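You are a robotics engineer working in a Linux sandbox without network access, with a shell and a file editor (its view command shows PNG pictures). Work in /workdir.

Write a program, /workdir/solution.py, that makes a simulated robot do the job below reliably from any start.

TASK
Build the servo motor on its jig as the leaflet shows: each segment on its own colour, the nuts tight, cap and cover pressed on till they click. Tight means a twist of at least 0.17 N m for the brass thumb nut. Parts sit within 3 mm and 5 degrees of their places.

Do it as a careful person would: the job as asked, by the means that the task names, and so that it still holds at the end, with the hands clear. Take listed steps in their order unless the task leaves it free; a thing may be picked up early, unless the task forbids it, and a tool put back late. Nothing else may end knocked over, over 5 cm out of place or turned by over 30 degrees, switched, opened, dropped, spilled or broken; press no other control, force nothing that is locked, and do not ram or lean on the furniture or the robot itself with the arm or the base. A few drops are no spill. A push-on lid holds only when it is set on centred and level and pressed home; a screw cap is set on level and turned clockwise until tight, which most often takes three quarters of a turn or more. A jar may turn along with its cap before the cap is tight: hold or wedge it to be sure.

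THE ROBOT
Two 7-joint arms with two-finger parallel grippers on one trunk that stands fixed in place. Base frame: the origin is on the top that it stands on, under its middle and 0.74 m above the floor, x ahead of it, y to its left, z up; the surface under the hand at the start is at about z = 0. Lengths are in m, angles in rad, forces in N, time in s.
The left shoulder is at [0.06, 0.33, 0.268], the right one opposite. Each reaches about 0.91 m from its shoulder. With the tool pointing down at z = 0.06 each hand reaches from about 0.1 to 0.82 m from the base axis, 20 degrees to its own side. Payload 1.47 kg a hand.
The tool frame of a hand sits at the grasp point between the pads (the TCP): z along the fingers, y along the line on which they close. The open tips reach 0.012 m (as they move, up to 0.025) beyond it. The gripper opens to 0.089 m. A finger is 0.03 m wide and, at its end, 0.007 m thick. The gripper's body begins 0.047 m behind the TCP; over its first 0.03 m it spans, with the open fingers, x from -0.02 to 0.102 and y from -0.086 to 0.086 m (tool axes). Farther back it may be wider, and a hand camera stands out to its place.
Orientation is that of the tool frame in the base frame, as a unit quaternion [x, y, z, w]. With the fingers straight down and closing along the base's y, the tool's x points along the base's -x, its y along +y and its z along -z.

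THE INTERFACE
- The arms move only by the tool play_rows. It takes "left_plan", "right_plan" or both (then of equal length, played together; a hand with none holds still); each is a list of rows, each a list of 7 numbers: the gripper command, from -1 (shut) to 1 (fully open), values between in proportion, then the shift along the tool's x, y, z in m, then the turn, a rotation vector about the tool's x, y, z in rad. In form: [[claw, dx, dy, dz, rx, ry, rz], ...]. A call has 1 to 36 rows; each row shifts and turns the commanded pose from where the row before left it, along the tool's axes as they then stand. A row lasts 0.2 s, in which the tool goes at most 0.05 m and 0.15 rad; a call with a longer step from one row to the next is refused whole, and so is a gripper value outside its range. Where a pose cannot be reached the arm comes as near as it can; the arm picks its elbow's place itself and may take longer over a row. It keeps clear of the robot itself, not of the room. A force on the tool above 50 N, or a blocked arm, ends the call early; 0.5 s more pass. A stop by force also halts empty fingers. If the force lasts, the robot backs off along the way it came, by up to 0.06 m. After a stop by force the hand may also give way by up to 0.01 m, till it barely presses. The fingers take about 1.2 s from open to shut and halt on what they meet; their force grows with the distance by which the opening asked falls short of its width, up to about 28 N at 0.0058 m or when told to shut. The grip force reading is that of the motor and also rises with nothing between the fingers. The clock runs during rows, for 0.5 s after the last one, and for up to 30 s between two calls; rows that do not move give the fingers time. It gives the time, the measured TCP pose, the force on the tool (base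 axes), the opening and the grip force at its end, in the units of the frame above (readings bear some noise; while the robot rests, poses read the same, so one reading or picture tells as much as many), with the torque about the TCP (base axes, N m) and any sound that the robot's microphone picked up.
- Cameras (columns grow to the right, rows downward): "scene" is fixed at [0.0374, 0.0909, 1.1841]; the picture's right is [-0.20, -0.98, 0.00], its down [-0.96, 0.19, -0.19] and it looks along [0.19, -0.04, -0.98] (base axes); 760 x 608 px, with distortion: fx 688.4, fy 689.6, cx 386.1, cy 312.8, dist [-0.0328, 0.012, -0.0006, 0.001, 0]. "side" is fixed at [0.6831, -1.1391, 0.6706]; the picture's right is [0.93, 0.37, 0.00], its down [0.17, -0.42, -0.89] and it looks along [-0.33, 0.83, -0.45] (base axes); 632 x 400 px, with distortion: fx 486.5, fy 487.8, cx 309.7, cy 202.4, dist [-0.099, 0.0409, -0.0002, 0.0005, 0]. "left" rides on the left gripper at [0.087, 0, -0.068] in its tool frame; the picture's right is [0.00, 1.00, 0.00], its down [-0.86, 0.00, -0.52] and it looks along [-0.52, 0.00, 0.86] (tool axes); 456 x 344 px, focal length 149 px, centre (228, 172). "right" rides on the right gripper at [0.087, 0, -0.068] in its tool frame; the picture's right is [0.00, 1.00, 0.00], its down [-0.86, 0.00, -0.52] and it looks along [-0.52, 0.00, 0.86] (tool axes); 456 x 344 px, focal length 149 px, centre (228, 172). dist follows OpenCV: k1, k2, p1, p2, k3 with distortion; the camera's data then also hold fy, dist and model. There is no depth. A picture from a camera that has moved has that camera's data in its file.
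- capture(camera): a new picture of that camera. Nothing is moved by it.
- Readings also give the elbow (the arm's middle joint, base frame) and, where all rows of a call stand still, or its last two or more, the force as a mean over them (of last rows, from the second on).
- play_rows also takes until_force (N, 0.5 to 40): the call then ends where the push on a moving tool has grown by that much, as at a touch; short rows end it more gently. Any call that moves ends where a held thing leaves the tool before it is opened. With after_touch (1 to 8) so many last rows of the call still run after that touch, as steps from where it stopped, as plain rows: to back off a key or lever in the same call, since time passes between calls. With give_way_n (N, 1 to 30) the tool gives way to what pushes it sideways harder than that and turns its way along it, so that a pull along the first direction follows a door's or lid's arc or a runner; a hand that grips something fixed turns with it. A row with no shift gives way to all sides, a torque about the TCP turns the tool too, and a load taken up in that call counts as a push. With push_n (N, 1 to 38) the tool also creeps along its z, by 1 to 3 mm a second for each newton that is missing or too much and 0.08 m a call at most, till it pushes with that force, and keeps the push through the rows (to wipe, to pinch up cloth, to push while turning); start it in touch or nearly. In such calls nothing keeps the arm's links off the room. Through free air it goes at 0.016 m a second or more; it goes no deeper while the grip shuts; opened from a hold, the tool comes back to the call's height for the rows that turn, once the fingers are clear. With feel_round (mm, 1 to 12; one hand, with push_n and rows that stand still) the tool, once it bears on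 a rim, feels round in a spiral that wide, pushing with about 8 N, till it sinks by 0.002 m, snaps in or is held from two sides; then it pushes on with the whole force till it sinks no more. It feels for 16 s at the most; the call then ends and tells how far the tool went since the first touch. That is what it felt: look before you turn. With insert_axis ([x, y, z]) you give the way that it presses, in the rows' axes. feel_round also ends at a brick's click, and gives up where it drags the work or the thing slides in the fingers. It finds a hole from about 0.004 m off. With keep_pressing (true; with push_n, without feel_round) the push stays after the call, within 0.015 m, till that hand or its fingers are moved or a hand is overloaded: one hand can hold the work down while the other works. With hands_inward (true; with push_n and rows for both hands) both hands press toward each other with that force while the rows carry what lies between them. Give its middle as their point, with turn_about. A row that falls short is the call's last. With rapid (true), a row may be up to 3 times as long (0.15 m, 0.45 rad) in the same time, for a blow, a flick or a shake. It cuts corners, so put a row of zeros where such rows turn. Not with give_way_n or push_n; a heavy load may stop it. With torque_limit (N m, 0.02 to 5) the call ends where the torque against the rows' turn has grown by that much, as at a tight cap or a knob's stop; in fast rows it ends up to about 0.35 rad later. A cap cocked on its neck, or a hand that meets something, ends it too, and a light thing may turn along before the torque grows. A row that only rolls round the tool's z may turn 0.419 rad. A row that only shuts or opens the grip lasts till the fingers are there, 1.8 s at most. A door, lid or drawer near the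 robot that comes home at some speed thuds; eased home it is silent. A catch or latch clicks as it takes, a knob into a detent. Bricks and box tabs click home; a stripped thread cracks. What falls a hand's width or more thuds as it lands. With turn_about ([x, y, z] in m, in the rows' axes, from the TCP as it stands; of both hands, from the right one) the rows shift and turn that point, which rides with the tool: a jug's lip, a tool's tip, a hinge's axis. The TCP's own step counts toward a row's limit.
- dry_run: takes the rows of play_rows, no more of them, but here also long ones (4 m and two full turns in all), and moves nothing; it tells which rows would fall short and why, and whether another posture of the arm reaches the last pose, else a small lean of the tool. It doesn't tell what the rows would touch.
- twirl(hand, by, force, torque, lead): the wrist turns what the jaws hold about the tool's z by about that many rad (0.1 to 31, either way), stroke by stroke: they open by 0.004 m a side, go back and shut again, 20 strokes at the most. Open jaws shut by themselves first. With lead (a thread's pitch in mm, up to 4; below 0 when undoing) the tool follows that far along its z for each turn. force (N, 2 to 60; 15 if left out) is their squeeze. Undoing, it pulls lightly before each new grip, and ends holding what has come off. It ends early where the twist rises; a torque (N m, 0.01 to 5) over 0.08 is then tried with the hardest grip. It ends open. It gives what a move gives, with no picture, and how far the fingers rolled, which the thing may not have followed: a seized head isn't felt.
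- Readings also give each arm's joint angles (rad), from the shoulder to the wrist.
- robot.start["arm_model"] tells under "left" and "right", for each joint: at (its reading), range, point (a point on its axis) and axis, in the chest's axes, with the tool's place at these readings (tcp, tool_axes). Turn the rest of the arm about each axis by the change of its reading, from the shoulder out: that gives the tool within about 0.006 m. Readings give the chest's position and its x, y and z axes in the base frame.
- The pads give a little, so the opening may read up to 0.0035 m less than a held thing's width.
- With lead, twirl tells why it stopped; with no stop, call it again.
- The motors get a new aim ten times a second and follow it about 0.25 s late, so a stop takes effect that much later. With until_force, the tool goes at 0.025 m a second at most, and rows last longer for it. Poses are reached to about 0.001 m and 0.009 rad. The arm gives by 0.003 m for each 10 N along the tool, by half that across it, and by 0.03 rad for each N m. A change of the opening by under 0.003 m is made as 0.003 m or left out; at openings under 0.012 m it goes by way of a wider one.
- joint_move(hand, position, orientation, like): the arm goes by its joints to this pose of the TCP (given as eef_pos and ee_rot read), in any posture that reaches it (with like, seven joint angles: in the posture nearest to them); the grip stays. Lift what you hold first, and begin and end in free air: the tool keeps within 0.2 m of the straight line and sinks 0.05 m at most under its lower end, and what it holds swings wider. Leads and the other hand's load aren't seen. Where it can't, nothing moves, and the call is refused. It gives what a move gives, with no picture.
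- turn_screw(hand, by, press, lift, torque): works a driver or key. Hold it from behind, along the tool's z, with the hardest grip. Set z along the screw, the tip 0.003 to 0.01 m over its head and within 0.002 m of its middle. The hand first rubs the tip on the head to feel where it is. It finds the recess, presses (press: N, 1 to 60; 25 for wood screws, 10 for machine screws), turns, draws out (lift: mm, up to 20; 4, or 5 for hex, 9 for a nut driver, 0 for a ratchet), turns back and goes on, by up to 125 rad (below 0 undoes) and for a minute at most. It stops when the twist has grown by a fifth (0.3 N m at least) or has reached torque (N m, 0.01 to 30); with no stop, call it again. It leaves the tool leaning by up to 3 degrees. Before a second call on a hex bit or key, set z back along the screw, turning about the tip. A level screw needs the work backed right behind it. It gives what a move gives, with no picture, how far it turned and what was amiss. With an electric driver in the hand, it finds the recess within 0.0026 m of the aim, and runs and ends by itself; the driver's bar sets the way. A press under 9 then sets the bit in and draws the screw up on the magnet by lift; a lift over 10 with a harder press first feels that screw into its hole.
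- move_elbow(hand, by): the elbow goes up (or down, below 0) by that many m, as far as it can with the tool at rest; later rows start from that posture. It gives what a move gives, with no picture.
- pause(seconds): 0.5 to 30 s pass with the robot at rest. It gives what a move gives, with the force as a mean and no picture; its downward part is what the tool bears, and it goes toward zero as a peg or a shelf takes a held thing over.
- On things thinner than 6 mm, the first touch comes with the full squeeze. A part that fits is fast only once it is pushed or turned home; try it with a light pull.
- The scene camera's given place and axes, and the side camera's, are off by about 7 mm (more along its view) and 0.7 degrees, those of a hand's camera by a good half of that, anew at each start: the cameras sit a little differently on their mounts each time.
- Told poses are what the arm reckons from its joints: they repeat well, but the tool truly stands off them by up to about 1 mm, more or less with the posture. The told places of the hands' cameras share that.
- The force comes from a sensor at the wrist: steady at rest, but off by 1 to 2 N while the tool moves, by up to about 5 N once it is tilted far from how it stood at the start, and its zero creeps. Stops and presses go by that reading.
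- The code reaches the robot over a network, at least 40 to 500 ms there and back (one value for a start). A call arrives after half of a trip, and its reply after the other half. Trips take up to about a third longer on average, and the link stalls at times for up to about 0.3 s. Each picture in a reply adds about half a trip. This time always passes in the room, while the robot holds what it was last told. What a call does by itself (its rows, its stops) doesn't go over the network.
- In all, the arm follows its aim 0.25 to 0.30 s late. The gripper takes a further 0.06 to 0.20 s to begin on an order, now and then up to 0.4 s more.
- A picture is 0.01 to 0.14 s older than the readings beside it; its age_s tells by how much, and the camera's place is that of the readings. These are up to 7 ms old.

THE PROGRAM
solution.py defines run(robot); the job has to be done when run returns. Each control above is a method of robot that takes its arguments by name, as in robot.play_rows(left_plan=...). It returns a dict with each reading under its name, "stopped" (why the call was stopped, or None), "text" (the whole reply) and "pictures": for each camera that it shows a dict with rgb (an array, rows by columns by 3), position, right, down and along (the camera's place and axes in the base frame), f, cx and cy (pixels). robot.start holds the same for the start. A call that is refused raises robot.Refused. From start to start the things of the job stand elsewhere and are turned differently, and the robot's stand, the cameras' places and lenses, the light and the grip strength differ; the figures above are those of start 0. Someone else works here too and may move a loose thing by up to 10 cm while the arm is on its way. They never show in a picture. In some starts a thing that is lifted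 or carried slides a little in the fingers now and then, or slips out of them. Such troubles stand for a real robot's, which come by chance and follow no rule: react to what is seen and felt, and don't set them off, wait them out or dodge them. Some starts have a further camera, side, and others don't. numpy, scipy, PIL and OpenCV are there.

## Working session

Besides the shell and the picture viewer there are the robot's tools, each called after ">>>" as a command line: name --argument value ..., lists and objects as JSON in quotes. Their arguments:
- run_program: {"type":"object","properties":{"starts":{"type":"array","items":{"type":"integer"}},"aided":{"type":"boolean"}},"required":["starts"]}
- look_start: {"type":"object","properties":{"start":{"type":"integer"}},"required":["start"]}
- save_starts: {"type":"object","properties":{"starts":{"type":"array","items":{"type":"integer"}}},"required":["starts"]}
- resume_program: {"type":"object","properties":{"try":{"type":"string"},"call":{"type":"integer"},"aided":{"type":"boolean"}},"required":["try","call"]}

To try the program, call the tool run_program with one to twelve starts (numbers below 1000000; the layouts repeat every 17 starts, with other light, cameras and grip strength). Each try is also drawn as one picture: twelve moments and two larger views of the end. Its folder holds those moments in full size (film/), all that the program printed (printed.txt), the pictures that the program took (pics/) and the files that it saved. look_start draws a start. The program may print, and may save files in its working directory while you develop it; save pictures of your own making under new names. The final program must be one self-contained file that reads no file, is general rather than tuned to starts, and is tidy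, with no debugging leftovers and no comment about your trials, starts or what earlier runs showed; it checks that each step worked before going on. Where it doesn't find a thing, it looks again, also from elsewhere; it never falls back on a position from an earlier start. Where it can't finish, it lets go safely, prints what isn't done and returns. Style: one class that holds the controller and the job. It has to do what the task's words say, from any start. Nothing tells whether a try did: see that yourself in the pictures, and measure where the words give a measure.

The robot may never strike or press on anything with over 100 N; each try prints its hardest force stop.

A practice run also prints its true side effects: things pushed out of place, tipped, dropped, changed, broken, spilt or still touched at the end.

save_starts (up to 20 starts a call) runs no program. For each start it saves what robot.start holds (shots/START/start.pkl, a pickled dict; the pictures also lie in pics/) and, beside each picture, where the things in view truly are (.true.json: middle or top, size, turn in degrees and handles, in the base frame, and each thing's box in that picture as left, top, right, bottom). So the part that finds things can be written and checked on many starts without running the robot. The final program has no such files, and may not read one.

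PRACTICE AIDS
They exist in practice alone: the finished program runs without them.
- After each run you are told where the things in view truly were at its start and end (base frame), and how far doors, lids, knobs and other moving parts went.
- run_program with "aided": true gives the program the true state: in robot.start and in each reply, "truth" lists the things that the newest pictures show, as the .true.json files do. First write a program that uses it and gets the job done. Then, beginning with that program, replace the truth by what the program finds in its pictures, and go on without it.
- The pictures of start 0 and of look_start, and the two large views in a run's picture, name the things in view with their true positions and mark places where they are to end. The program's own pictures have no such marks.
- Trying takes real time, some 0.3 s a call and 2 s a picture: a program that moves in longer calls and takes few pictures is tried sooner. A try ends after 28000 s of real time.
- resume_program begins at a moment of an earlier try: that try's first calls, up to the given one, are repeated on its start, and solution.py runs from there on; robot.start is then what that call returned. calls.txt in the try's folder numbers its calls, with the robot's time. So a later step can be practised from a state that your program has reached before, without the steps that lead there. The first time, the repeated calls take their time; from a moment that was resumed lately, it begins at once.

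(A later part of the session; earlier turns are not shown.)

>>> run_program --starts '[7028,7029,7030,7031,7032,7033,7034,7035]'

```text
start 7028: the program ran to its end; ended at 1855 s after 689 calls; force stops 0; side effects: none; picture: runs/070_start7028/film.png
truly, at the start (base frame, m): motor bearing middle [0.363, -0.122, 0.005], turned -96.0 degrees; motor bearing middle [0.181, -0.057, 0.005], turned -23.0 degrees; yellow stator segment middle [0.264, 0.297, 0.026], turned 68.0 degrees; green stator segment middle [0.255, -0.08, 0.026], turned 5.0 degrees; red stator segment middle [0.293, 0.159, 0.026], turned -18.0 degrees; yellow stator segment middle [0.437, -0.18, 0.026], turned 167.0 degrees; green stator segment middle [0.34, -0.055, 0.026], turned 33.0 degrees; red stator segment middle [0.199, -0.25, 0.026], turned -99.0 degrees; orange bus ring middle [0.474, 0.098, 0.005], turned -50.0 degrees; blue stator housing middle [0.214, -0.446, 0.034], turned -51.0 degrees; servo rotor middle [0.346, -0.581, 0.07], turned 140.0 degrees; front shield middle [0.485, -0.609, 0.014], turned -1.0 degrees; brown lip seal middle [0.281, -0.348, 0.005], turned -128.0 degrees; black shaft spacer middle [0.151, -0.703, 0.005], turned 81.0 degrees; toothed pulley middle [0.373, -0.759, 0.011], turned 178.0 degrees; brass thumb nut middle [0.235, -0.639, 0.007], turned 48.0 degrees
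truly, at the end (base frame, m): motor bearing middle [0.34, -0.25, 0.097], turned -136.0 degrees; motor bearing middle [0.34, -0.25, 0.033], turned -52.0 degrees; yellow stator segment middle [0.34, -0.281, 0.054], turned -90.0 degrees; green stator segment middle [0.367, -0.265, 0.054], turned -31.0 degrees; red stator segment middle [0.313, -0.265, 0.054], turned -149.0 degrees; yellow stator segment middle [0.34, -0.219, 0.054], turned 91.0 degrees; green stator segment middle [0.313, -0.234, 0.054], turned 149.0 degrees; red stator segment middle [0.367, -0.234, 0.054], turned 31.0 degrees; orange bus ring middle [0.341, -0.251, 0.08], turned -80.0 degrees; blue stator housing middle [0.34, -0.25, 0.062], turned -87.0 degrees; servo rotor middle [0.34, -0.25, 0.099], turned -157.0 degrees; front shield middle [0.336, -0.243, 0.105], turned 30.0 degrees; black shaft spacer middle [0.339, -0.25, 0.131], turned 173.0 degrees; toothed pulley middle [0.339, -0.25, 0.147], turned -104.0 degrees; brass thumb nut middle [0.313, -0.203, 0.112], turned 54.0 degrees; brass thumb nut middle [0.394, -0.25, 0.112], turned 33.0 degrees
the fingers did not close on the ring
the ring is no longer where it was seen

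start 7029: the program ran to its end; ended at 1720 s after 654 calls; force stops 0; side effects: none; picture: runs/070_start7029/film.png
truly, at the start (base frame, m): motor bearing middle [0.219, 0.23, 0.005], turned 40.0 degrees; motor bearing middle [0.361, 0.411, 0.005], turned 145.0 degrees; yellow stator segment middle [0.374, 0.261, 0.026], turned 163.0 degrees; green stator segment middle [0.441, 0.046, 0.026], turned 25.0 degrees; red stator segment middle [0.447, 0.418, 0.026], turned -63.0 degrees; yellow stator segment middle [0.311, 0.313, 0.026], turned 4.0 degrees; green stator segment middle [0.508, 0.536, 0.026], turned -144.0 degrees; red stator segment middle [0.516, 0.318, 0.026], turned -69.0 degrees; orange bus ring middle [0.61, 0.403, 0.005], turned 76.0 degrees; blue stator housing middle [0.496, -0.274, 0.034], turned -108.0 degrees; servo rotor middle [0.295, -0.183, 0.07], turned 100.0 degrees; front shield middle [0.37, -0.482, 0.014], turned -80.0 degrees; brown lip seal middle [0.248, -0.414, 0.005], turned 142.0 degrees; black shaft spacer middle [0.264, -0.047, 0.005], turned 165.0 degrees; toothed pulley middle [0.2, -0.481, 0.011], turned 1.0 degrees; brass thumb nut middle [0.201, -0.315, 0.007], turned 118.0 degrees
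truly, at the end (base frame, m): motor bearing middle [0.34, 0.05, 0.097], turned 22.0 degrees; motor bearing middle [0.34, 0.05, 0.033], turned 114.0 degrees; yellow stator segment middle [0.34, 0.081, 0.054], turned 91.0 degrees; green stator segment middle [0.313, 0.065, 0.054], turned 150.0 degrees; red stator segment middle [0.367, 0.066, 0.054], turned 31.0 degrees; yellow stator segment middle [0.34, 0.018, 0.054], turned -90.0 degrees; green stator segment middle [0.368, 0.034, 0.054], turned -30.0 degrees; red stator segment middle [0.313, 0.034, 0.054], turned -151.0 degrees; blue stator housing middle [0.34, 0.05, 0.062], turned -73.0 degrees; servo rotor middle [0.34, 0.05, 0.099], turned 114.0 degrees; front shield middle [0.336, 0.057, 0.105], turned 30.0 degrees; brown lip seal middle [0.34, 0.05, 0.119], turned -130.0 degrees; black shaft spacer middle [0.34, 0.05, 0.131], turned 135.0 degrees; toothed pulley middle [0.34, 0.05, 0.147], turned 107.0 degrees; brass thumb nut middle [0.313, 0.003, 0.112], turned 173.0 degrees; brass thumb nut middle [0.394, 0.05, 0.112], turned 74.0 degrees
the housing is no longer where it was seen

start 7030: the program ran to its end; ended at 2003 s after 810 calls; force stops 0; side effects: none; picture: runs/070_start7030/film.png
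truly, at the start (base frame, m): motor bearing middle [0.242, -0.107, 0.005], turned -3.0 degrees; motor bearing middle [0.409, 0.1, 0.005], turned -56.0 degrees; yellow stator segment middle [0.581, 0.128, 0.026], turned -137.0 degrees; green stator segment middle [0.135, 0.037, 0.026], turned 17.0 degrees; red stator segment middle [0.119, 0.1, 0.026], turned 88.0 degrees; yellow stator segment middle [0.239, 0.052, 0.026], turned 109.0 degrees; green stator segment middle [0.392, -0.134, 0.026], turned 150.0 degrees; red stator segment middle [0.344, 0.103, 0.026], turned -65.0 degrees; orange bus ring middle [0.224, 0.234, 0.005], turned 3.0 degrees; blue stator housing middle [0.198, -0.448, 0.034], turned -110.0 degrees; servo rotor middle [0.355, -0.404, 0.07], turned -113.0 degrees; front shield middle [0.479, -0.612, 0.014], turned -171.0 degrees; brown lip seal middle [0.194, -0.272, 0.005], turned 31.0 degrees; black shaft spacer middle [0.42, -0.5, 0.005], turned -119.0 degrees; toothed pulley middle [0.334, -0.531, 0.011], turned -53.0 degrees; brass thumb nut middle [0.342, -0.469, 0.007], turned -132.0 degrees
truly, at the end (base frame, m): motor bearing middle [0.34, -0.25, 0.097], turned -36.0 degrees; motor bearing middle [0.34, -0.25, 0.033], turned -129.0 degrees; yellow stator segment middle [0.34, -0.281, 0.054], turned -89.0 degrees; green stator segment middle [0.367, -0.266, 0.054], turned -31.0 degrees; yellow stator segment middle [0.339, -0.219, 0.054], turned 90.0 degrees; green stator segment middle [0.313, -0.235, 0.054], turned 149.0 degrees; red stator segment middle [0.313, -0.266, 0.054], turned -150.0 degrees; orange bus ring middle [0.341, -0.25, 0.08], turned 90.0 degrees; blue stator housing middle [0.34, -0.25, 0.062], turned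 -116.0 degrees; servo rotor middle [0.34, -0.25, 0.099], turned -84.0 degrees; front shield middle [0.348, -0.25, 0.105], turned -89.0 degrees; brown lip seal middle [0.34, -0.25, 0.119], turned -46.0 degrees; black shaft spacer middle [0.339, -0.25, 0.131], turned -74.0 degrees; toothed pulley middle [0.34, -0.251, 0.147], turned -8.0 degrees; brass thumb nut middle [0.313, -0.203, 0.112], turned -169.0 degrees; brass thumb nut middle [0.394, -0.25, 0.112], turned -22.0 degrees
the fingers did not close on the housing
the housing is no longer where it was seen
the seal slipped out of the fingers
the cover slipped out of the fingers

start 7031: the program ran to its end; ended at 1826 s after 715 calls; force stops 0; side effects: none; picture: runs/070_start7031/film.png
truly, at the start (base frame, m): motor bearing middle [0.407, 0.021, 0.005], turned -63.0 degrees; motor bearing middle [0.083, -0.063, 0.005], turned -129.0 degrees; yellow stator segment middle [0.306, 0.001, 0.026], turned 96.0 degrees; green stator segment middle [0.191, -0.115, 0.026], turned 174.0 degrees; red stator segment middle [0.2, 0.095, 0.026], turned 165.0 degrees; yellow stator segment middle [0.232, 0.344, 0.026], turned -80.0 degrees; green stator segment middle [0.178, 0.207, 0.026], turned -4.0 degrees; red stator segment middle [0.26, 0.261, 0.026], turned 41.0 degrees; orange bus ring middle [0.294, 0.124, 0.005], turned 145.0 degrees; blue stator housing middle [0.106, -0.542, 0.034], turned -34.0 degrees; servo rotor middle [0.385, -0.13, 0.07], turned -141.0 degrees; front shield middle [0.422, -0.55, 0.014], turned 165.0 degrees; brown lip seal middle [0.139, -0.13, 0.005], turned 32.0 degrees; black shaft spacer middle [0.185, -0.393, 0.005], turned -119.0 degrees; toothed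 pulley middle [0.386, -0.431, 0.011], turned 89.0 degrees; brass thumb nut middle [0.14, -0.041, 0.007], turned -79.0 degrees
truly, at the end (base frame, m): motor bearing middle [0.29, -0.15, 0.033], turned -34.0 degrees; motor bearing middle [0.29, -0.15, 0.097], turned -82.0 degrees; yellow stator segment middle [0.29, -0.118, 0.054], turned 91.0 degrees; green stator segment middle [0.318, -0.166, 0.054], turned -30.0 degrees; red stator segment middle [0.317, -0.134, 0.054], turned 29.0 degrees; yellow stator segment middle [0.29, -0.181, 0.054], turned -89.0 degrees; green stator segment middle [0.263, -0.135, 0.054], turned 150.0 degrees; red stator segment middle [0.263, -0.166, 0.054], turned -151.0 degrees; orange bus ring middle [0.29, -0.15, 0.08], turned 145.0 degrees; blue stator housing middle [0.29, -0.15, 0.062], turned 41.0 degrees; servo rotor middle [0.29, -0.15, 0.099], turned -125.0 degrees; front shield middle [0.299, -0.15, 0.105], turned -90.0 degrees; brown lip seal middle [0.29, -0.15, 0.119], turned 7.0 degrees; black shaft spacer middle [0.29, -0.15, 0.131], turned -45.0 degrees; toothed pulley middle [0.29, -0.15, 0.147], turned 149.0 degrees; brass thumb nut middle [0.263, -0.103, 0.112], turned -49.0 degrees
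the yellow segment does not go into its place

start 7032: the program ran to its end; ended at 2139 s after 852 calls; force stops 0; side effects: none; picture: runs/070_start7032/film.png
truly, at the start (base frame, m): motor bearing middle [0.28, 0.157, 0.005], turned 7.0 degrees; motor bearing middle [0.576, 0.392, 0.005], turned 139.0 degrees; yellow stator segment middle [0.452, -0.075, 0.026], turned -147.0 degrees; green stator segment middle [0.364, 0.114, 0.026], turned 107.0 degrees; red stator segment middle [0.595, 0.237, 0.026], turned -89.0 degrees; yellow stator segment middle [0.429, 0.235, 0.026], turned 67.0 degrees; green stator segment middle [0.444, 0.068, 0.026], turned -117.0 degrees; red stator segment middle [0.354, 0.258, 0.026], turned 124.0 degrees; orange bus ring middle [0.241, 0.349, 0.005], turned 91.0 degrees; blue stator housing middle [0.466, -0.335, 0.034], turned -77.0 degrees; servo rotor middle [0.388, -0.154, 0.07], turned 81.0 degrees; front shield middle [0.358, -0.533, 0.014], turned 126.0 degrees; brown lip seal middle [0.221, -0.044, 0.005], turned -16.0 degrees; black shaft spacer middle [0.329, -0.308, 0.005], turned -49.0 degrees; toothed pulley middle [0.289, -0.219, 0.011], turned -34.0 degrees; brass thumb nut middle [0.16, 0.016, 0.007], turned 172.0 degrees
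truly, at the end (base frame, m): motor bearing middle [0.34, -0.05, 0.097], turned -7.0 degrees; motor bearing middle [0.34, -0.05, 0.033], turned 24.0 degrees; yellow stator segment middle [0.34, -0.081, 0.054], turned -93.0 degrees; green stator segment middle [0.313, -0.034, 0.054], turned 150.0 degrees; red stator segment middle [0.367, -0.035, 0.054], turned 32.0 degrees; yellow stator segment middle [0.34, -0.019, 0.054], turned 91.0 degrees; green stator segment middle [0.368, -0.066, 0.054], turned -29.0 degrees; red stator segment middle [0.313, -0.066, 0.054], turned -150.0 degrees; orange bus ring middle [0.34, -0.051, 0.08], turned 91.0 degrees; blue stator housing middle [0.34, -0.05, 0.062], turned -50.0 degrees; servo rotor middle [0.34, -0.05, 0.099], turned 81.0 degrees; front shield middle [0.336, -0.057, 0.105], turned 150.0 degrees; brown lip seal middle [0.34, -0.05, 0.119], turned -158.0 degrees; black shaft spacer middle [0.34, -0.05, 0.131], turned -3.0 degrees; toothed pulley middle [0.341, -0.049, 0.147], turned -19.0 degrees; brass thumb nut middle [0.394, -0.05, 0.112], turned 173.0 degrees
the bearing slipped out of the fingers
the fingers did not close on the bearing
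the bearing is no longer where it was seen
the green segment slipped out of the fingers
the shield slipped out of the fingers

start 7033: the program ran to its end; ended at 1883 s after 684 calls; force stops 0; side effects: none; picture: runs/070_start7033/film.png
truly, at the start (base frame, m): motor bearing middle [0.345, 0.307, 0.005], turned 130.0 degrees; motor bearing middle [0.388, 0.076, 0.005], turned 179.0 degrees; yellow stator segment middle [0.309, 0.062, 0.026], turned -165.0 degrees; green stator segment middle [0.518, 0.11, 0.026], turned 69.0 degrees; red stator segment middle [0.26, 0.384, 0.026], turned -138.0 degrees; yellow stator segment middle [0.211, -0.091, 0.026], turned -58.0 degrees; green stator segment middle [0.411, -0.016, 0.026], turned -14.0 degrees; red stator segment middle [0.461, -0.012, 0.026], turned 98.0 degrees; orange bus ring middle [0.165, 0.035, 0.005], turned -131.0 degrees; blue stator housing middle [0.272, -0.414, 0.034], turned -169.0 degrees; servo rotor middle [0.381, -0.54, 0.07], turned -129.0 degrees; front shield middle [0.569, -0.512, 0.014], turned -87.0 degrees; brown lip seal middle [0.423, -0.612, 0.005], turned -66.0 degrees; black shaft spacer middle [0.125, -0.481, 0.005], turned -142.0 degrees; toothed pulley middle [0.463, -0.466, 0.011], turned -108.0 degrees; brass thumb nut middle [0.165, -0.255, 0.007], turned -144.0 degrees
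truly, at the end (base frame, m): motor bearing middle [0.34, -0.15, 0.033], turned -156.0 degrees; motor bearing middle [0.34, -0.15, 0.097], turned 171.0 degrees; yellow stator segment middle [0.34, -0.119, 0.054], turned 91.0 degrees; green stator segment middle [0.368, -0.166, 0.054], turned -30.0 degrees; red stator segment middle [0.367, -0.134, 0.054], turned 29.0 degrees; yellow stator segment middle [0.34, -0.181, 0.054], turned -88.0 degrees; green stator segment middle [0.313, -0.135, 0.054], turned 149.0 degrees; red stator segment middle [0.313, -0.166, 0.054], turned -150.0 degrees; orange bus ring middle [0.34, -0.15, 0.08], turned -118.0 degrees; blue stator housing middle [0.34, -0.15, 0.062], turned -139.0 degrees; servo rotor middle [0.34, -0.15, 0.099], turned -65.0 degrees; front shield middle [0.348, -0.15, 0.105], turned -89.0 degrees; toothed pulley middle [0.34, -0.15, 0.147], turned -60.0 degrees; brass thumb nut middle [0.313, -0.103, 0.112], turned -86.0 degrees; brass thumb nut middle [0.313, -0.197, 0.112], turned 123.0 degrees; brass thumb nut middle [0.394, -0.15, 0.112], turned 43.0 degrees
the fingers did not close on the bearing
the bearing is no longer where it was seen

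start 7034: the program ran to its end; ended at 2033 s after 718 calls; force stops 0; side effects: none; picture: runs/070_start7034/film.png
truly, at the start (base frame, m): motor bearing middle [0.137, 0.043, 0.005], turned 131.0 degrees; motor bearing middle [0.525, 0.108, 0.005], turned -122.0 degrees; yellow stator segment middle [0.607, 0.217, 0.026], turned -96.0 degrees; green stator segment middle [0.379, 0.033, 0.026], turned -25.0 degrees; red stator segment middle [0.339, 0.351, 0.026], turned -80.0 degrees; yellow stator segment middle [0.438, -0.141, 0.026], turned -62.0 degrees; green stator segment middle [0.46, 0.245, 0.026], turned 102.0 degrees; red stator segment middle [0.468, -0.286, 0.026], turned -128.0 degrees; orange bus ring middle [0.292, 0.045, 0.005], turned -94.0 degrees; blue stator housing middle [0.408, -0.448, 0.034], turned -98.0 degrees; servo rotor middle [0.211, -0.323, 0.07], turned 168.0 degrees; front shield middle [0.448, -0.592, 0.014], turned 72.0 degrees; brown lip seal middle [0.324, -0.267, 0.005], turned -156.0 degrees; black shaft spacer middle [0.288, -0.529, 0.005], turned -179.0 degrees; toothed pulley middle [0.285, -0.444, 0.011], turned -110.0 degrees; brass thumb nut middle [0.287, -0.039, 0.007], turned -96.0 degrees
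truly, at the end (base frame, m): motor bearing middle [0.34, -0.15, 0.097], turned 114.0 degrees; red stator segment middle [0.313, -0.166, 0.054], turned -152.0 degrees; yellow stator segment middle [0.34, -0.119, 0.054], turned 91.0 degrees; green stator segment middle [0.313, -0.135, 0.054], turned 150.0 degrees; red stator segment middle [0.367, -0.134, 0.054], turned 30.0 degrees; orange bus ring middle [0.34, -0.15, 0.08], turned -109.0 degrees; blue stator housing middle [0.34, -0.15, 0.062], turned -39.0 degrees; servo rotor middle [0.34, -0.15, 0.099], turned -162.0 degrees; front shield middle [0.336, -0.157, 0.105], turned 150.0 degrees; brown lip seal middle [0.34, -0.15, 0.119], turned -52.0 degrees; black shaft spacer middle [0.34, -0.149, 0.131], turned -105.0 degrees; toothed pulley middle [0.34, -0.149, 0.147], turned -51.0 degrees; brass thumb nut middle [0.313, -0.197, 0.112], turned -137.0 degrees; brass thumb nut middle [0.394, -0.15, 0.112], turned -175.0 degrees; brass thumb nut middle [0.313, -0.103, 0.112], turned 151.0 degrees; red shaft cap middle [0.34, -0.15, 0.166], turned -58.0 degrees
the green segment slipped out of the fingers
the nut is no longer where it was seen

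start 7035: the program ran to its end; ended at 1912 s after 675 calls; force stops 0; side effects: none; picture: runs/070_start7035/film.png
truly, at the start (base frame, m): motor bearing middle [0.343, 0.197, 0.005], turned -10.0 degrees; motor bearing middle [0.131, 0.117, 0.005], turned 112.0 degrees; yellow stator segment middle [0.352, 0.036, 0.026], turned -113.0 degrees; green stator segment middle [0.21, 0.027, 0.026], turned 85.0 degrees; red stator segment middle [0.286, 0.148, 0.026], turned 143.0 degrees; yellow stator segment middle [0.337, 0.418, 0.026], turned -22.0 degrees; green stator segment middle [0.291, 0.06, 0.026], turned -157.0 degrees; red stator segment middle [0.094, 0.017, 0.026], turned -14.0 degrees; orange bus ring middle [0.488, 0.237, 0.005], turned -95.0 degrees; blue stator housing middle [0.102, -0.121, 0.034], turned 17.0 degrees; servo rotor middle [0.385, -0.033, 0.07], turned -18.0 degrees; front shield middle [0.567, -0.397, 0.014], turned 43.0 degrees; brown lip seal middle [0.357, -0.355, 0.005], turned 61.0 degrees; black shaft spacer middle [0.211, -0.3, 0.005], turned 130.0 degrees; toothed pulley middle [0.23, -0.393, 0.011], turned 8.0 degrees; brass thumb nut middle [0.142, -0.233, 0.007], turned 89.0 degrees
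truly, at the end (base frame, m): motor bearing middle [0.29, -0.1, 0.033], turned -97.0 degrees; motor bearing middle [0.29, -0.1, 0.097], turned 119.0 degrees; yellow stator segment middle [0.289, -0.069, 0.054], turned 90.0 degrees; green stator segment middle [0.263, -0.085, 0.054], turned 150.0 degrees; red stator segment middle [0.317, -0.085, 0.054], turned 32.0 degrees; yellow stator segment middle [0.291, -0.132, 0.054], turned -91.0 degrees; green stator segment middle [0.317, -0.116, 0.054], turned -29.0 degrees; red stator segment middle [0.263, -0.115, 0.054], turned -149.0 degrees; orange bus ring middle [0.291, -0.1, 0.08], turned -124.0 degrees; blue stator housing middle [0.29, -0.1, 0.062], turned -58.0 degrees; servo rotor middle [0.29, -0.1, 0.099], turned -29.0 degrees; front shield middle [0.286, -0.107, 0.105], turned 149.0 degrees; brown lip seal middle [0.29, -0.1, 0.119], turned 112.0 degrees; black shaft spacer middle [0.29, -0.099, 0.131], turned 162.0 degrees; toothed pulley middle [0.29, -0.099, 0.147], turned 70.0 degrees; brass thumb nut middle [0.263, -0.147, 0.112], turned 63.0 degrees
```

```bash
cd /workdir && python3 tools/ends.py 070; cat tools/ends.py
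```

```text
"""last film frame of each try of a run: ends.py RUN"""
import sys,glob,cv2,numpy as np
ims=[]
for d in sorted(glob.glob(f'/workdir/runs/{sys.argv[1]}_*')):
    im=cv2.imread(sorted(glob.glob(d+'/film/*.png'))[-1])
    im=cv2.resize(im,(400,320),interpolation=cv2.INTER_AREA); cv2.putText(im,d[-4:],(4,16),0,.6,(0,255,255),2); ims.append(im)
ims+=[0*ims[0]]*(-len(ims)%4)
cv2.imwrite('/workdir/v/a.png',np.vstack([np.hstack(ims[i:i+4]) for i in range(0,len(ims),4)]))
```

View /workdir/v/a.png

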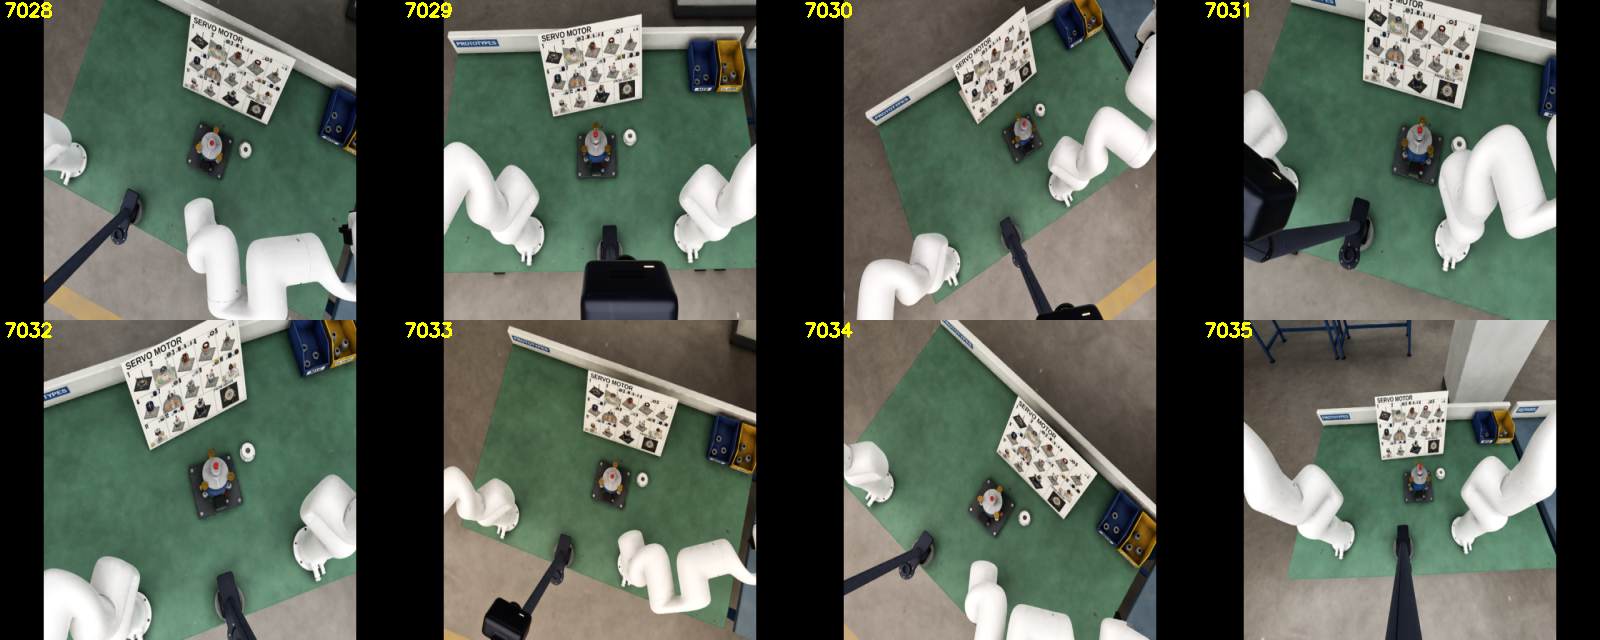

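>>> run_program --starts '[7036,7037,7038,7039,7040,7041,7042,7043,7044]'

```text
start 7036: the program ran to its end; ended at 3965 s after 1593 calls; force stops 0; side effects: none; picture: runs/071_start7036/film.png
truly, at the start (base frame, m): motor bearing middle [0.259, 0.122, 0.005], turned -167.0 degrees; motor bearing middle [0.295, 0.198, 0.005], turned 71.0 degrees; yellow stator segment middle [0.415, 0.018, 0.026], turned 165.0 degrees; green stator segment middle [0.448, 0.19, 0.026], turned 91.0 degrees; red stator segment middle [0.43, 0.329, 0.026], turned 62.0 degrees; yellow stator segment middle [0.242, 0.403, 0.026], turned 79.0 degrees; green stator segment middle [0.381, 0.406, 0.026], turned -144.0 degrees; red stator segment middle [0.37, 0.271, 0.026], turned -104.0 degrees; orange bus ring middle [0.57, 0.267, 0.005], turned 140.0 degrees; blue stator housing middle [0.375, -0.366, 0.034], turned 30.0 degrees; servo rotor middle [0.239, -0.033, 0.07], turned 1.0 degrees; front shield middle [0.388, -0.528, 0.014], turned 46.0 degrees; brown lip seal middle [0.455, -0.113, 0.005], turned -157.0 degrees; black shaft spacer middle [0.57, -0.36, 0.005], turned 13.0 degrees; toothed pulley middle [0.26, -0.473, 0.011], turned -14.0 degrees; brass thumb nut middle [0.163, -0.437, 0.007], turned -155.0 degrees
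truly, at the end (base frame, m): motor bearing middle [0.34, -0.1, 0.097], turned 174.0 degrees; motor bearing middle [0.34, -0.1, 0.033], turned 83.0 degrees; yellow stator segment middle [0.34, -0.069, 0.054], turned 90.0 degrees; green stator segment middle [0.367, -0.115, 0.054], turned -31.0 degrees; red stator segment middle [0.367, -0.084, 0.054], turned 31.0 degrees; yellow stator segment middle [0.34, -0.131, 0.054], turned -90.0 degrees; green stator segment middle [0.313, -0.084, 0.054], turned 150.0 degrees; red stator segment middle [0.313, -0.115, 0.054], turned -150.0 degrees; orange bus ring middle [0.34, -0.1, 0.08], turned -12.0 degrees; blue stator housing middle [0.34, -0.1, 0.062], turned 75.0 degrees; servo rotor middle [0.34, -0.1, 0.099], turned -11.0 degrees; front shield middle [0.336, -0.108, 0.105], turned 151.0 degrees; brown lip seal middle [0.34, -0.1, 0.119], turned 110.0 degrees; black shaft spacer middle [0.34, -0.1, 0.131], turned 133.0 degrees; toothed pulley middle [0.34, -0.1, 0.147], turned 61.0 degrees; brass thumb nut middle [0.313, -0.147, 0.112], turned -90.0 degrees
the red segment slipped out of the fingers
the ring slipped out of the fingers
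the green segment has been knocked out of its place
the fingers did not close on the red segment
the fingers met something on their way to the green segment
the fingers did not close on the red segment
the fingers met something on their way to the green segment
the fingers met something on their way to the green segment
the green segment slipped out of the fingers
the green segment slipped out of the fingers
the fingers did not close on the red segment
the shield slipped out of the fingers
the fingers did not close on the cover

start 7037: the program ran to its end; ended at 2810 s after 1121 calls; force stops 0; side effects: none; picture: runs/071_start7037/film.png
truly, at the start (base frame, m): motor bearing middle [0.583, 0.27, 0.005], turned -107.0 degrees; motor bearing middle [0.222, 0.08, 0.005], turned -29.0 degrees; yellow stator segment middle [0.172, 0.345, 0.026], turned 131.0 degrees; green stator segment middle [0.297, -0.226, 0.026], turned -57.0 degrees; red stator segment middle [0.386, 0.201, 0.026], turned -26.0 degrees; yellow stator segment middle [0.577, 0.14, 0.026], turned 153.0 degrees; green stator segment middle [0.444, 0.176, 0.026], turned -47.0 degrees; red stator segment middle [0.336, 0.035, 0.026], turned 87.0 degrees; orange bus ring middle [0.374, 0.356, 0.005], turned 176.0 degrees; blue stator housing middle [0.416, -0.362, 0.034], turned -85.0 degrees; servo rotor middle [0.188, -0.306, 0.07], turned -35.0 degrees; front shield middle [0.321, -0.642, 0.014], turned 165.0 degrees; brown lip seal middle [0.242, -0.439, 0.005], turned 160.0 degrees; black shaft spacer middle [0.288, -0.435, 0.005], turned -179.0 degrees; toothed pulley middle [0.504, -0.472, 0.011], turned 62.0 degrees; brass thumb nut middle [0.508, -0.404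, 0.007], turned -32.0 degrees
truly, at the end (base frame, m): motor bearing middle [0.34, -0.101, 0.097], turned -164.0 degrees; motor bearing middle [0.34, -0.1, 0.033], turned 21.0 degrees; green stator segment middle [0.367, -0.116, 0.054], turned -30.0 degrees; red stator segment middle [0.313, -0.116, 0.054], turned -152.0 degrees; green stator segment middle [0.313, -0.084, 0.054], turned 149.0 degrees; red stator segment middle [0.367, -0.084, 0.054], turned 30.0 degrees; orange bus ring middle [0.339, -0.1, 0.08], turned 117.0 degrees; blue stator housing middle [0.34, -0.1, 0.062], turned -38.0 degrees; servo rotor middle [0.34, -0.1, 0.099], turned -3.0 degrees; front shield middle [0.348, -0.101, 0.105], turned -90.0 degrees; brown lip seal middle [0.34, -0.1, 0.119], turned -116.0 degrees; black shaft spacer middle [0.339, -0.1, 0.131], turned -106.0 degrees; toothed pulley middle [0.34, -0.1, 0.147], turned 122.0 degrees; brass thumb nut middle [0.313, -0.053, 0.112], turned 74.0 degrees; brass thumb nut middle [0.394, -0.1, 0.112], turned 113.0 degrees; brass thumb nut middle [0.313, -0.147, 0.112], turned 132.0 degrees
the red segment does not go into its place
the green segment has been knocked out of its place
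the fingers met something on their way to the green segment
the red segment slipped out of the fingers
the green segment slipped out of the fingers
the seal slipped out of the fingers

start 7038: the program ran to its end; ended at 1834 s after 699 calls; force stops 0; side effects: none; picture: runs/071_start7038/film.png
truly, at the start (base frame, m): motor bearing middle [0.169, 0.106, 0.005], turned 122.0 degrees; motor bearing middle [0.465, 0.078, 0.005], turned -80.0 degrees; yellow stator segment middle [0.329, 0.353, 0.026], turned 98.0 degrees; green stator segment middle [0.44, -0.007, 0.026], turned -22.0 degrees; red stator segment middle [0.354, 0.257, 0.026], turned 170.0 degrees; yellow stator segment middle [0.247, 0.526, 0.026], turned -173.0 degrees; green stator segment middle [0.209, 0.354, 0.026], turned 116.0 degrees; red stator segment middle [0.291, 0.172, 0.026], turned -33.0 degrees; orange bus ring middle [0.452, 0.333, 0.005], turned 64.0 degrees; blue stator housing middle [0.151, -0.071, 0.034], turned -170.0 degrees; servo rotor middle [0.079, -0.17, 0.07], turned -94.0 degrees; front shield middle [0.426, -0.364, 0.014], turned 91.0 degrees; brown lip seal middle [0.292, -0.245, 0.005], turned -33.0 degrees; black shaft spacer middle [0.548, -0.343, 0.005], turned 97.0 degrees; toothed pulley middle [0.143, -0.433, 0.011], turned 170.0 degrees; brass thumb nut middle [0.248, -0.102, 0.007], turned -54.0 degrees
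truly, at the end (base frame, m): motor bearing middle [0.34, 0.0, 0.033], turned 171.0 degrees; motor bearing middle [0.34, 0.0, 0.097], turned 158.0 degrees; yellow stator segment middle [0.34, -0.031, 0.054], turned -90.0 degrees; green stator segment middle [0.367, -0.016, 0.054], turned -29.0 degrees; red stator segment middle [0.313, -0.016, 0.054], turned -150.0 degrees; yellow stator segment middle [0.34, 0.031, 0.054], turned 91.0 degrees; green stator segment middle [0.313, 0.015, 0.054], turned 150.0 degrees; red stator segment middle [0.367, 0.016, 0.054], turned 30.0 degrees; orange bus ring middle [0.339, 0.0, 0.08], turned 2.0 degrees; blue stator housing middle [0.34, 0.0, 0.062], turned -178.0 degrees; servo rotor middle [0.339, 0.0, 0.099], turned -123.0 degrees; front shield middle [0.336, -0.007, 0.105], turned 150.0 degrees; brown lip seal middle [0.34, 0.0, 0.119], turned -6.0 degrees; black shaft spacer middle [0.339, 0.0, 0.131], turned 142.0 degrees; toothed pulley middle [0.339, 0.0, 0.147], turned -101.0 degrees; brass thumb nut middle [0.313, -0.047, 0.112], turned -107.0 degrees

start 7039: the program ran to its end; ended at 2231 s after 801 calls; force stops 0; side effects: none; picture: runs/071_start7039/film.png
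truly, at the start (base frame, m): motor bearing middle [0.415, 0.511, 0.005], turned 90.0 degrees; motor bearing middle [0.149, 0.433, 0.005], turned 52.0 degrees; yellow stator segment middle [0.256, 0.605, 0.026], turned -27.0 degrees; green stator segment middle [0.319, 0.46, 0.026], turned -93.0 degrees; red stator segment middle [0.386, 0.264, 0.026], turned -166.0 degrees; yellow stator segment middle [0.258, 0.251, 0.026], turned 132.0 degrees; green stator segment middle [0.341, 0.56, 0.026], turned 105.0 degrees; red stator segment middle [0.308, 0.315, 0.026], turned -146.0 degrees; orange bus ring middle [0.583, 0.515, 0.005], turned -129.0 degrees; blue stator housing middle [0.121, -0.12, 0.034], turned -114.0 degrees; servo rotor middle [0.274, -0.052, 0.07], turned -87.0 degrees; front shield middle [0.571, -0.186, 0.014], turned -148.0 degrees; brown lip seal middle [0.247, -0.371, 0.005], turned 78.0 degrees; black shaft spacer middle [0.241, 0.089, 0.005], turned 29.0 degrees; toothed pulley middle [0.365, -0.288, 0.011], turned -151.0 degrees; brass thumb nut middle [0.433, 0.058, 0.007], turned 83.0 degrees
truly, at the end (base frame, m): motor bearing middle [0.34, 0.15, 0.033], turned 46.0 degrees; motor bearing middle [0.34, 0.15, 0.097], turned -24.0 degrees; yellow stator segment middle [0.34, 0.182, 0.054], turned 91.0 degrees; green stator segment middle [0.367, 0.134, 0.054], turned -31.0 degrees; red stator segment middle [0.368, 0.165, 0.054], turned 30.0 degrees; yellow stator segment middle [0.34, 0.119, 0.054], turned -91.0 degrees; green stator segment middle [0.313, 0.165, 0.054], turned 151.0 degrees; red stator segment middle [0.313, 0.135, 0.054], turned -149.0 degrees; orange bus ring middle [0.341, 0.149, 0.08], turned 155.0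 degrees; blue stator housing middle [0.34, 0.15, 0.062], turned -114.0 degrees; servo rotor middle [0.34, 0.15, 0.099], turned -56.0 degrees; front shield middle [0.348, 0.15, 0.105], turned -89.0 degrees; black shaft spacer middle [0.34, 0.15, 0.131], turned -92.0 degrees; toothed pulley middle [0.339, 0.15, 0.147], turned -106.0 degrees; brass thumb nut middle [0.313, 0.197, 0.112], turned 1.0 degrees; brass thumb nut middle [0.394, 0.15, 0.112], turned 150.0 degrees
the yellow segment slipped out of the fingers
the bearing slipped out of the fingers

start 7040: the program ran to its end; ended at 2124 s after 773 calls; force stops 0; side effects: none; picture: runs/071_start7040/film.png
truly, at the start (base frame, m): motor bearing middle [0.484, 0.38, 0.005], turned -80.0 degrees; motor bearing middle [0.327, 0.025, 0.005], turned 163.0 degrees; yellow stator segment middle [0.315, 0.113, 0.026], turned -75.0 degrees; green stator segment middle [0.434, 0.155, 0.026], turned 58.0 degrees; red stator segment middle [0.456, 0.043, 0.026], turned -122.0 degrees; yellow stator segment middle [0.385, 0.006, 0.026], turned 121.0 degrees; green stator segment middle [0.402, 0.329, 0.026], turned -2.0 degrees; red stator segment middle [0.157, 0.081, 0.026], turned 82.0 degrees; orange bus ring middle [0.615, 0.305, 0.005], turned 141.0 degrees; blue stator housing middle [0.397, -0.437, 0.034], turned 170.0 degrees; servo rotor middle [0.295, -0.313, 0.07], turned -175.0 degrees; front shield middle [0.436, -0.573, 0.014], turned 89.0 degrees; brown lip seal middle [0.305, -0.5, 0.005], turned -7.0 degrees; black shaft spacer middle [0.229, -0.229, 0.005], turned 91.0 degrees; toothed pulley middle [0.221, -0.381, 0.011], turned -20.0 degrees; brass thumb nut middle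 [0.154, -0.161, 0.007], turned 178.0 degrees
truly, at the end (base frame, m): motor bearing middle [0.34, -0.1, 0.033], turned -83.0 degrees; motor bearing middle [0.34, -0.1, 0.097], turned 146.0 degrees; yellow stator segment middle [0.34, -0.132, 0.054], turned -90.0 degrees; green stator segment middle [0.367, -0.116, 0.054], turned -30.0 degrees; red stator segment middle [0.313, -0.115, 0.054], turned -150.0 degrees; yellow stator segment middle [0.34, -0.068, 0.054], turned 89.0 degrees; green stator segment middle [0.313, -0.084, 0.054], turned 149.0 degrees; red stator segment middle [0.368, -0.085, 0.054], turned 29.0 degrees; orange bus ring middle [0.34, -0.1, 0.08], turned 81.0 degrees; blue stator housing middle [0.34, -0.1, 0.062], turned -131.0 degrees; servo rotor middle [0.34, -0.1, 0.099], turned -125.0 degrees; front shield middle [0.336, -0.107, 0.105], turned 151.0 degrees; brown lip seal middle [0.34, -0.1, 0.119], turned 91.0 degrees; black shaft spacer middle [0.34, -0.1, 0.131], turned 127.0 degrees; toothed pulley middle [0.34, -0.099, 0.147], turned 45.0 degrees; brass thumb nut middle [0.313, -0.147, 0.112], turned 141.0 degrees
the bearing slipped out of the fingers
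the bearing slipped out of the fingers
the nut slipped out of the fingers
the seal slipped out of the fingers
the cover slipped out of the fingers

start 7041: the program ran to its end; ended at 1889 s after 712 calls; force stops 0; side effects: none; picture: runs/071_start7041/film.png
truly, at the start (base frame, m): motor bearing middle [0.431, 0.144, 0.005], turned 0.0 degrees; motor bearing middle [0.163, 0.236, 0.005], turned -167.0 degrees; yellow stator segment middle [0.325, -0.006, 0.026], turned 120.0 degrees; green stator segment middle [0.079, 0.139, 0.026], turned 47.0 degrees; red stator segment middle [0.626, 0.297, 0.026], turned -114.0 degrees; yellow stator segment middle [0.137, -0.096, 0.026], turned -169.0 degrees; green stator segment middle [0.287, 0.052, 0.026], turned -25.0 degrees; red stator segment middle [0.434, -0.004, 0.026], turned -159.0 degrees; orange bus ring middle [0.317, 0.163, 0.005], turned -6.0 degrees; blue stator housing middle [0.448, -0.464, 0.034], turned -68.0 degrees; servo rotor middle [0.3, -0.512, 0.07], turned 10.0 degrees; front shield middle [0.391, -0.624, 0.014], turned -24.0 degrees; brown lip seal middle [0.194, -0.125, 0.005], turned 18.0 degrees; black shaft spacer middle [0.323, -0.249, 0.005], turned 143.0 degrees; toothed pulley middle [0.24, -0.35, 0.011], turned 11.0 degrees; brass thumb nut middle [0.312, -0.294, 0.007], turned -2.0 degrees
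truly, at the end (base frame, m): motor bearing middle [0.34, -0.15, 0.033], turned 60.0 degrees; motor bearing middle [0.34, -0.15, 0.097], turned 127.0 degrees; yellow stator segment middle [0.34, -0.119, 0.054], turned 91.0 degrees; green stator segment middle [0.368, -0.165, 0.054], turned -31.0 degrees; red stator segment middle [0.367, -0.134, 0.054], turned 30.0 degrees; yellow stator segment middle [0.34, -0.181, 0.054], turned -89.0 degrees; green stator segment middle [0.313, -0.135, 0.054], turned 150.0 degrees; red stator segment middle [0.313, -0.166, 0.054], turned -150.0 degrees; orange bus ring middle [0.34, -0.151, 0.08], turned -30.0 degrees; blue stator housing middle [0.34, -0.15, 0.062], turned -7.0 degrees; servo rotor middle [0.34, -0.15, 0.099], turned 71.0 degrees; front shield middle [0.336, -0.143, 0.105], turned 30.0 degrees; brown lip seal middle [0.34, -0.15, 0.119], turned -7.0 degrees; black shaft spacer middle [0.34, -0.151, 0.131], turned -97.0 degrees; toothed pulley middle [0.339, -0.15, 0.147], turned 41.0 degrees; brass thumb nut middle [0.313, -0.103, 0.112], turned 49.0 degrees
the bearing slipped out of the fingers

start 7042: the program ran to its end; ended at 1896 s after 673 calls; force stops 0; side effects: none; picture: runs/071_start7042/film.png
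truly, at the start (base frame, m): motor bearing middle [0.167, -0.233, 0.005], turned -167.0 degrees; motor bearing middle [0.298, -0.307, 0.005], turned -131.0 degrees; yellow stator segment middle [0.232, -0.075, 0.026], turned -77.0 degrees; green stator segment middle [0.367, -0.323, 0.026], turned 170.0 degrees; red stator segment middle [0.346, 0.259, 0.026], turned 37.0 degrees; yellow stator segment middle [0.266, 0.012, 0.026], turned 158.0 degrees; green stator segment middle [0.281, -0.137, 0.026], turned -7.0 degrees; red stator segment middle [0.288, 0.078, 0.026], turned -152.0 degrees; orange bus ring middle [0.114, 0.183, 0.005], turned 29.0 degrees; blue stator housing middle [0.666, -0.354, 0.034], turned -44.0 degrees; servo rotor middle [0.779, -0.413, 0.07], turned 80.0 degrees; front shield middle [0.687, -0.62, 0.014], turned -158.0 degrees; brown lip seal middle [0.594, -0.564, 0.005], turned 151.0 degrees; black shaft spacer middle [0.359, -0.447, 0.005], turned 10.0 degrees; toothed pulley middle [0.427, -0.559, 0.011], turned 103.0 degrees; brass thumb nut middle [0.511, -0.331, 0.007], turned -120.0 degrees
truly, at the end (base frame, m): motor bearing middle [0.417, -0.22, 0.097], turned 164.0 degrees; motor bearing middle [0.417, -0.219, 0.033], turned -101.0 degrees; yellow stator segment middle [0.44, -0.241, 0.054], turned -46.0 degrees; green stator segment middle [0.448, -0.21, 0.054], turned 15.0 degrees; red stator segment middle [0.425, -0.189, 0.054], turned 75.0 degrees; yellow stator segment middle [0.395, -0.197, 0.054], turned 133.0 degrees; green stator segment middle [0.387, -0.227, 0.054], turned -163.0 degrees; red stator segment middle [0.409, -0.249, 0.054], turned -104.0 degrees; orange bus ring middle [0.417, -0.219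, 0.08], turned -88.0 degrees; blue stator housing middle [0.417, -0.219, 0.062], turned -65.0 degrees; servo rotor middle [0.417, -0.219, 0.099], turned -115.0 degrees; front shield middle [0.419, -0.228, 0.105], turned -165.0 degrees; brown lip seal middle [0.417, -0.219, 0.119], turned -159.0 degrees; black shaft spacer middle [0.417, -0.219, 0.131], turned 41.0 degrees; toothed pulley middle [0.417, -0.219, 0.147], turned 148.0 degrees; brass thumb nut middle [0.455, -0.181, 0.112], turned -133.0 degrees

start 7043: the program ran to its end; ended at 1982 s after 819 calls; force stops 0; side effects: none; picture: runs/071_start7043/film.png
truly, at the start (base frame, m): motor bearing middle [0.487, 0.329, 0.005], turned 20.0 degrees; motor bearing middle [0.228, 0.028, 0.005], turned -48.0 degrees; yellow stator segment middle [0.332, -0.252, 0.026], turned -64.0 degrees; green stator segment middle [0.161, -0.018, 0.026], turned -78.0 degrees; red stator segment middle [0.502, 0.123, 0.026], turned -104.0 degrees; yellow stator segment middle [0.23, 0.129, 0.026], turned 116.0 degrees; green stator segment middle [0.31, 0.288, 0.026], turned -77.0 degrees; red stator segment middle [0.351, -0.047, 0.026], turned -63.0 degrees; orange bus ring middle [0.544, 0.218, 0.005], turned 119.0 degrees; blue stator housing middle [0.424, -0.445, 0.034], turned 40.0 degrees; servo rotor middle [0.312, -0.403, 0.07], turned -32.0 degrees; front shield middle [0.46, -0.625, 0.014], turned 162.0 degrees; brown lip seal middle [0.103, -0.527, 0.005], turned -104.0 degrees; black shaft spacer middle [0.481, -0.326, 0.005], turned 116.0 degrees; toothed pulley middle [0.291, -0.521, 0.011], turned 92.0 degrees; brass thumb nut middle [0.432, -0.204, 0.007], turned 39.0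 degrees
truly, at the end (base frame, m): motor bearing middle [0.34, -0.15, 0.033], turned 7.0 degrees; motor bearing middle [0.34, -0.15, 0.097], turned -77.0 degrees; yellow stator segment middle [0.34, -0.119, 0.054], turned 91.0 degrees; green stator segment middle [0.367, -0.165, 0.054], turned -32.0 degrees; red stator segment middle [0.313, -0.165, 0.054], turned -148.0 degrees; yellow stator segment middle [0.34, -0.182, 0.054], turned -90.0 degrees; green stator segment middle [0.313, -0.134, 0.054], turned 149.0 degrees; red stator segment middle [0.368, -0.135, 0.054], turned 30.0 degrees; orange bus ring middle [0.34, -0.151, 0.08], turned 74.0 degrees; blue stator housing middle [0.34, -0.15, 0.062], turned 98.0 degrees; servo rotor middle [0.34, -0.15, 0.099], turned 12.0 degrees; front shield middle [0.348, -0.15, 0.105], turned -90.0 degrees; brown lip seal middle [0.34, -0.15, 0.119], turned 8.0 degrees; black shaft spacer middle [0.34, -0.15, 0.131], turned -4.0 degrees; toothed pulley middle [0.34, -0.15, 0.147], turned 168.0 degrees; brass thumb nut middle [0.313, -0.197, 0.112], turned 79.0 degrees
the housing is no longer where it was seen
the nut slipped out of the fingers

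start 7044: the program ran to its end; ended at 2177 s after 829 calls; force stops 0; side effects: none; picture: runs/071_start7044/film.png
truly, at the start (base frame, m): motor bearing middle [0.175, 0.358, 0.005], turned 65.0 degrees; motor bearing middle [0.54, 0.484, 0.005], turned -171.0 degrees; yellow stator segment middle [0.34, 0.107, 0.026], turned 165.0 degrees; green stator segment middle [0.427, -0.118, 0.026], turned 59.0 degrees; red stator segment middle [0.229, 0.071, 0.026], turned -9.0 degrees; yellow stator segment middle [0.497, 0.397, 0.026], turned 88.0 degrees; green stator segment middle [0.306, 0.203, 0.026], turned 176.0 degrees; red stator segment middle [0.415, 0.168, 0.026], turned -73.0 degrees; orange bus ring middle [0.572, 0.276, 0.005], turned 96.0 degrees; blue stator housing middle [0.316, -0.242, 0.034], turned 76.0 degrees; servo rotor middle [0.166, -0.152, 0.07], turned -112.0 degrees; front shield middle [0.14, -0.477, 0.014], turned 134.0 degrees; brown lip seal middle [0.458, -0.286, 0.005], turned 68.0 degrees; black shaft spacer middle [0.226, -0.317, 0.005], turned 2.0 degrees; toothed pulley middle [0.396, -0.42, 0.011], turned 67.0 degrees; brass thumb nut middle [0.231, -0.031, 0.007], turned 134.0 degrees
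truly, at the end (base frame, m): motor bearing middle [0.34, -0.05, 0.097], turned -3.0 degrees; motor bearing middle [0.34, -0.05, 0.033], turned 159.0 degrees; yellow stator segment middle [0.34, -0.081, 0.054], turned -90.0 degrees; green stator segment middle [0.313, -0.035, 0.054], turned 150.0 degrees; red stator segment middle [0.367, -0.035, 0.054], turned 30.0 degrees; yellow stator segment middle [0.34, -0.019, 0.054], turned 91.0 degrees; green stator segment middle [0.367, -0.066, 0.054], turned -30.0 degrees; red stator segment middle [0.313, -0.067, 0.054], turned -152.0 degrees; orange bus ring middle [0.34, -0.051, 0.08], turned 35.0 degrees; blue stator housing middle [0.34, -0.05, 0.062], turned 90.0 degrees; servo rotor middle [0.34, -0.05, 0.099], turned -121.0 degrees; front shield middle [0.349, -0.05, 0.105], turned -90.0 degrees; brown lip seal middle [0.34, -0.05, 0.119], turned 156.0 degrees; toothed pulley middle [0.34, -0.05, 0.147], turned 132.0 degrees; brass thumb nut middle [0.313, -0.003, 0.112], turned 34.0 degrees; brass thumb nut middle [0.394, -0.05, 0.112], turned 55.0 degrees
the red segment does not go into its place
the yellow segment slipped out of the fingers
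the nut slipped out of the fingers
```

```bash
cd /workdir && cmp solution.py final.py && cmp solution.py v/final_v12.py && echo same && python3 tools/ends.py 071 && ls runs/071_start7036 && tail -5 runs/071_start7036/calls.txt && for d in runs/07[01]_*; do echo $d $(grep -c 'slipped out' $d/printed.txt) $(grep -c 'knocked' $d/printed.txt) $(grep -c 'Not done' $d/printed.txt) $(grep -c twirl $d/calls.txt); done
```

```text
same
calls.txt
film
film.png
pics
printed.txt
solution.py
1589 3956.3 s play_rows
1590 3957.7 s play_rows
1591 3959.8 s play_rows
1592 3962.5 s joint_move
1593 3964.5 s joint_move
runs/070_start7028 0 0 0 15
runs/070_start7029 0 0 0 12
runs/070_start7030 2 0 0 12
runs/070_start7031 0 0 0 12
runs/070_start7032 3 0 0 21
runs/070_start7033 0 0 0 12
runs/070_start7034 1 0 0 12
runs/070_start7035 0 0 0 15
runs/071_start7036 5 1 0 21
runs/071_start7037 3 1 0 12
runs/071_start7038 0 0 0 15
runs/071_start7039 2 0 0 21
runs/071_start7040 5 0 0 12
runs/071_start7041 1 0 0 15
runs/071_start7042 0 0 0 21
runs/071_start7043 1 0 0 15
runs/071_start7044 2 0 0 18
```

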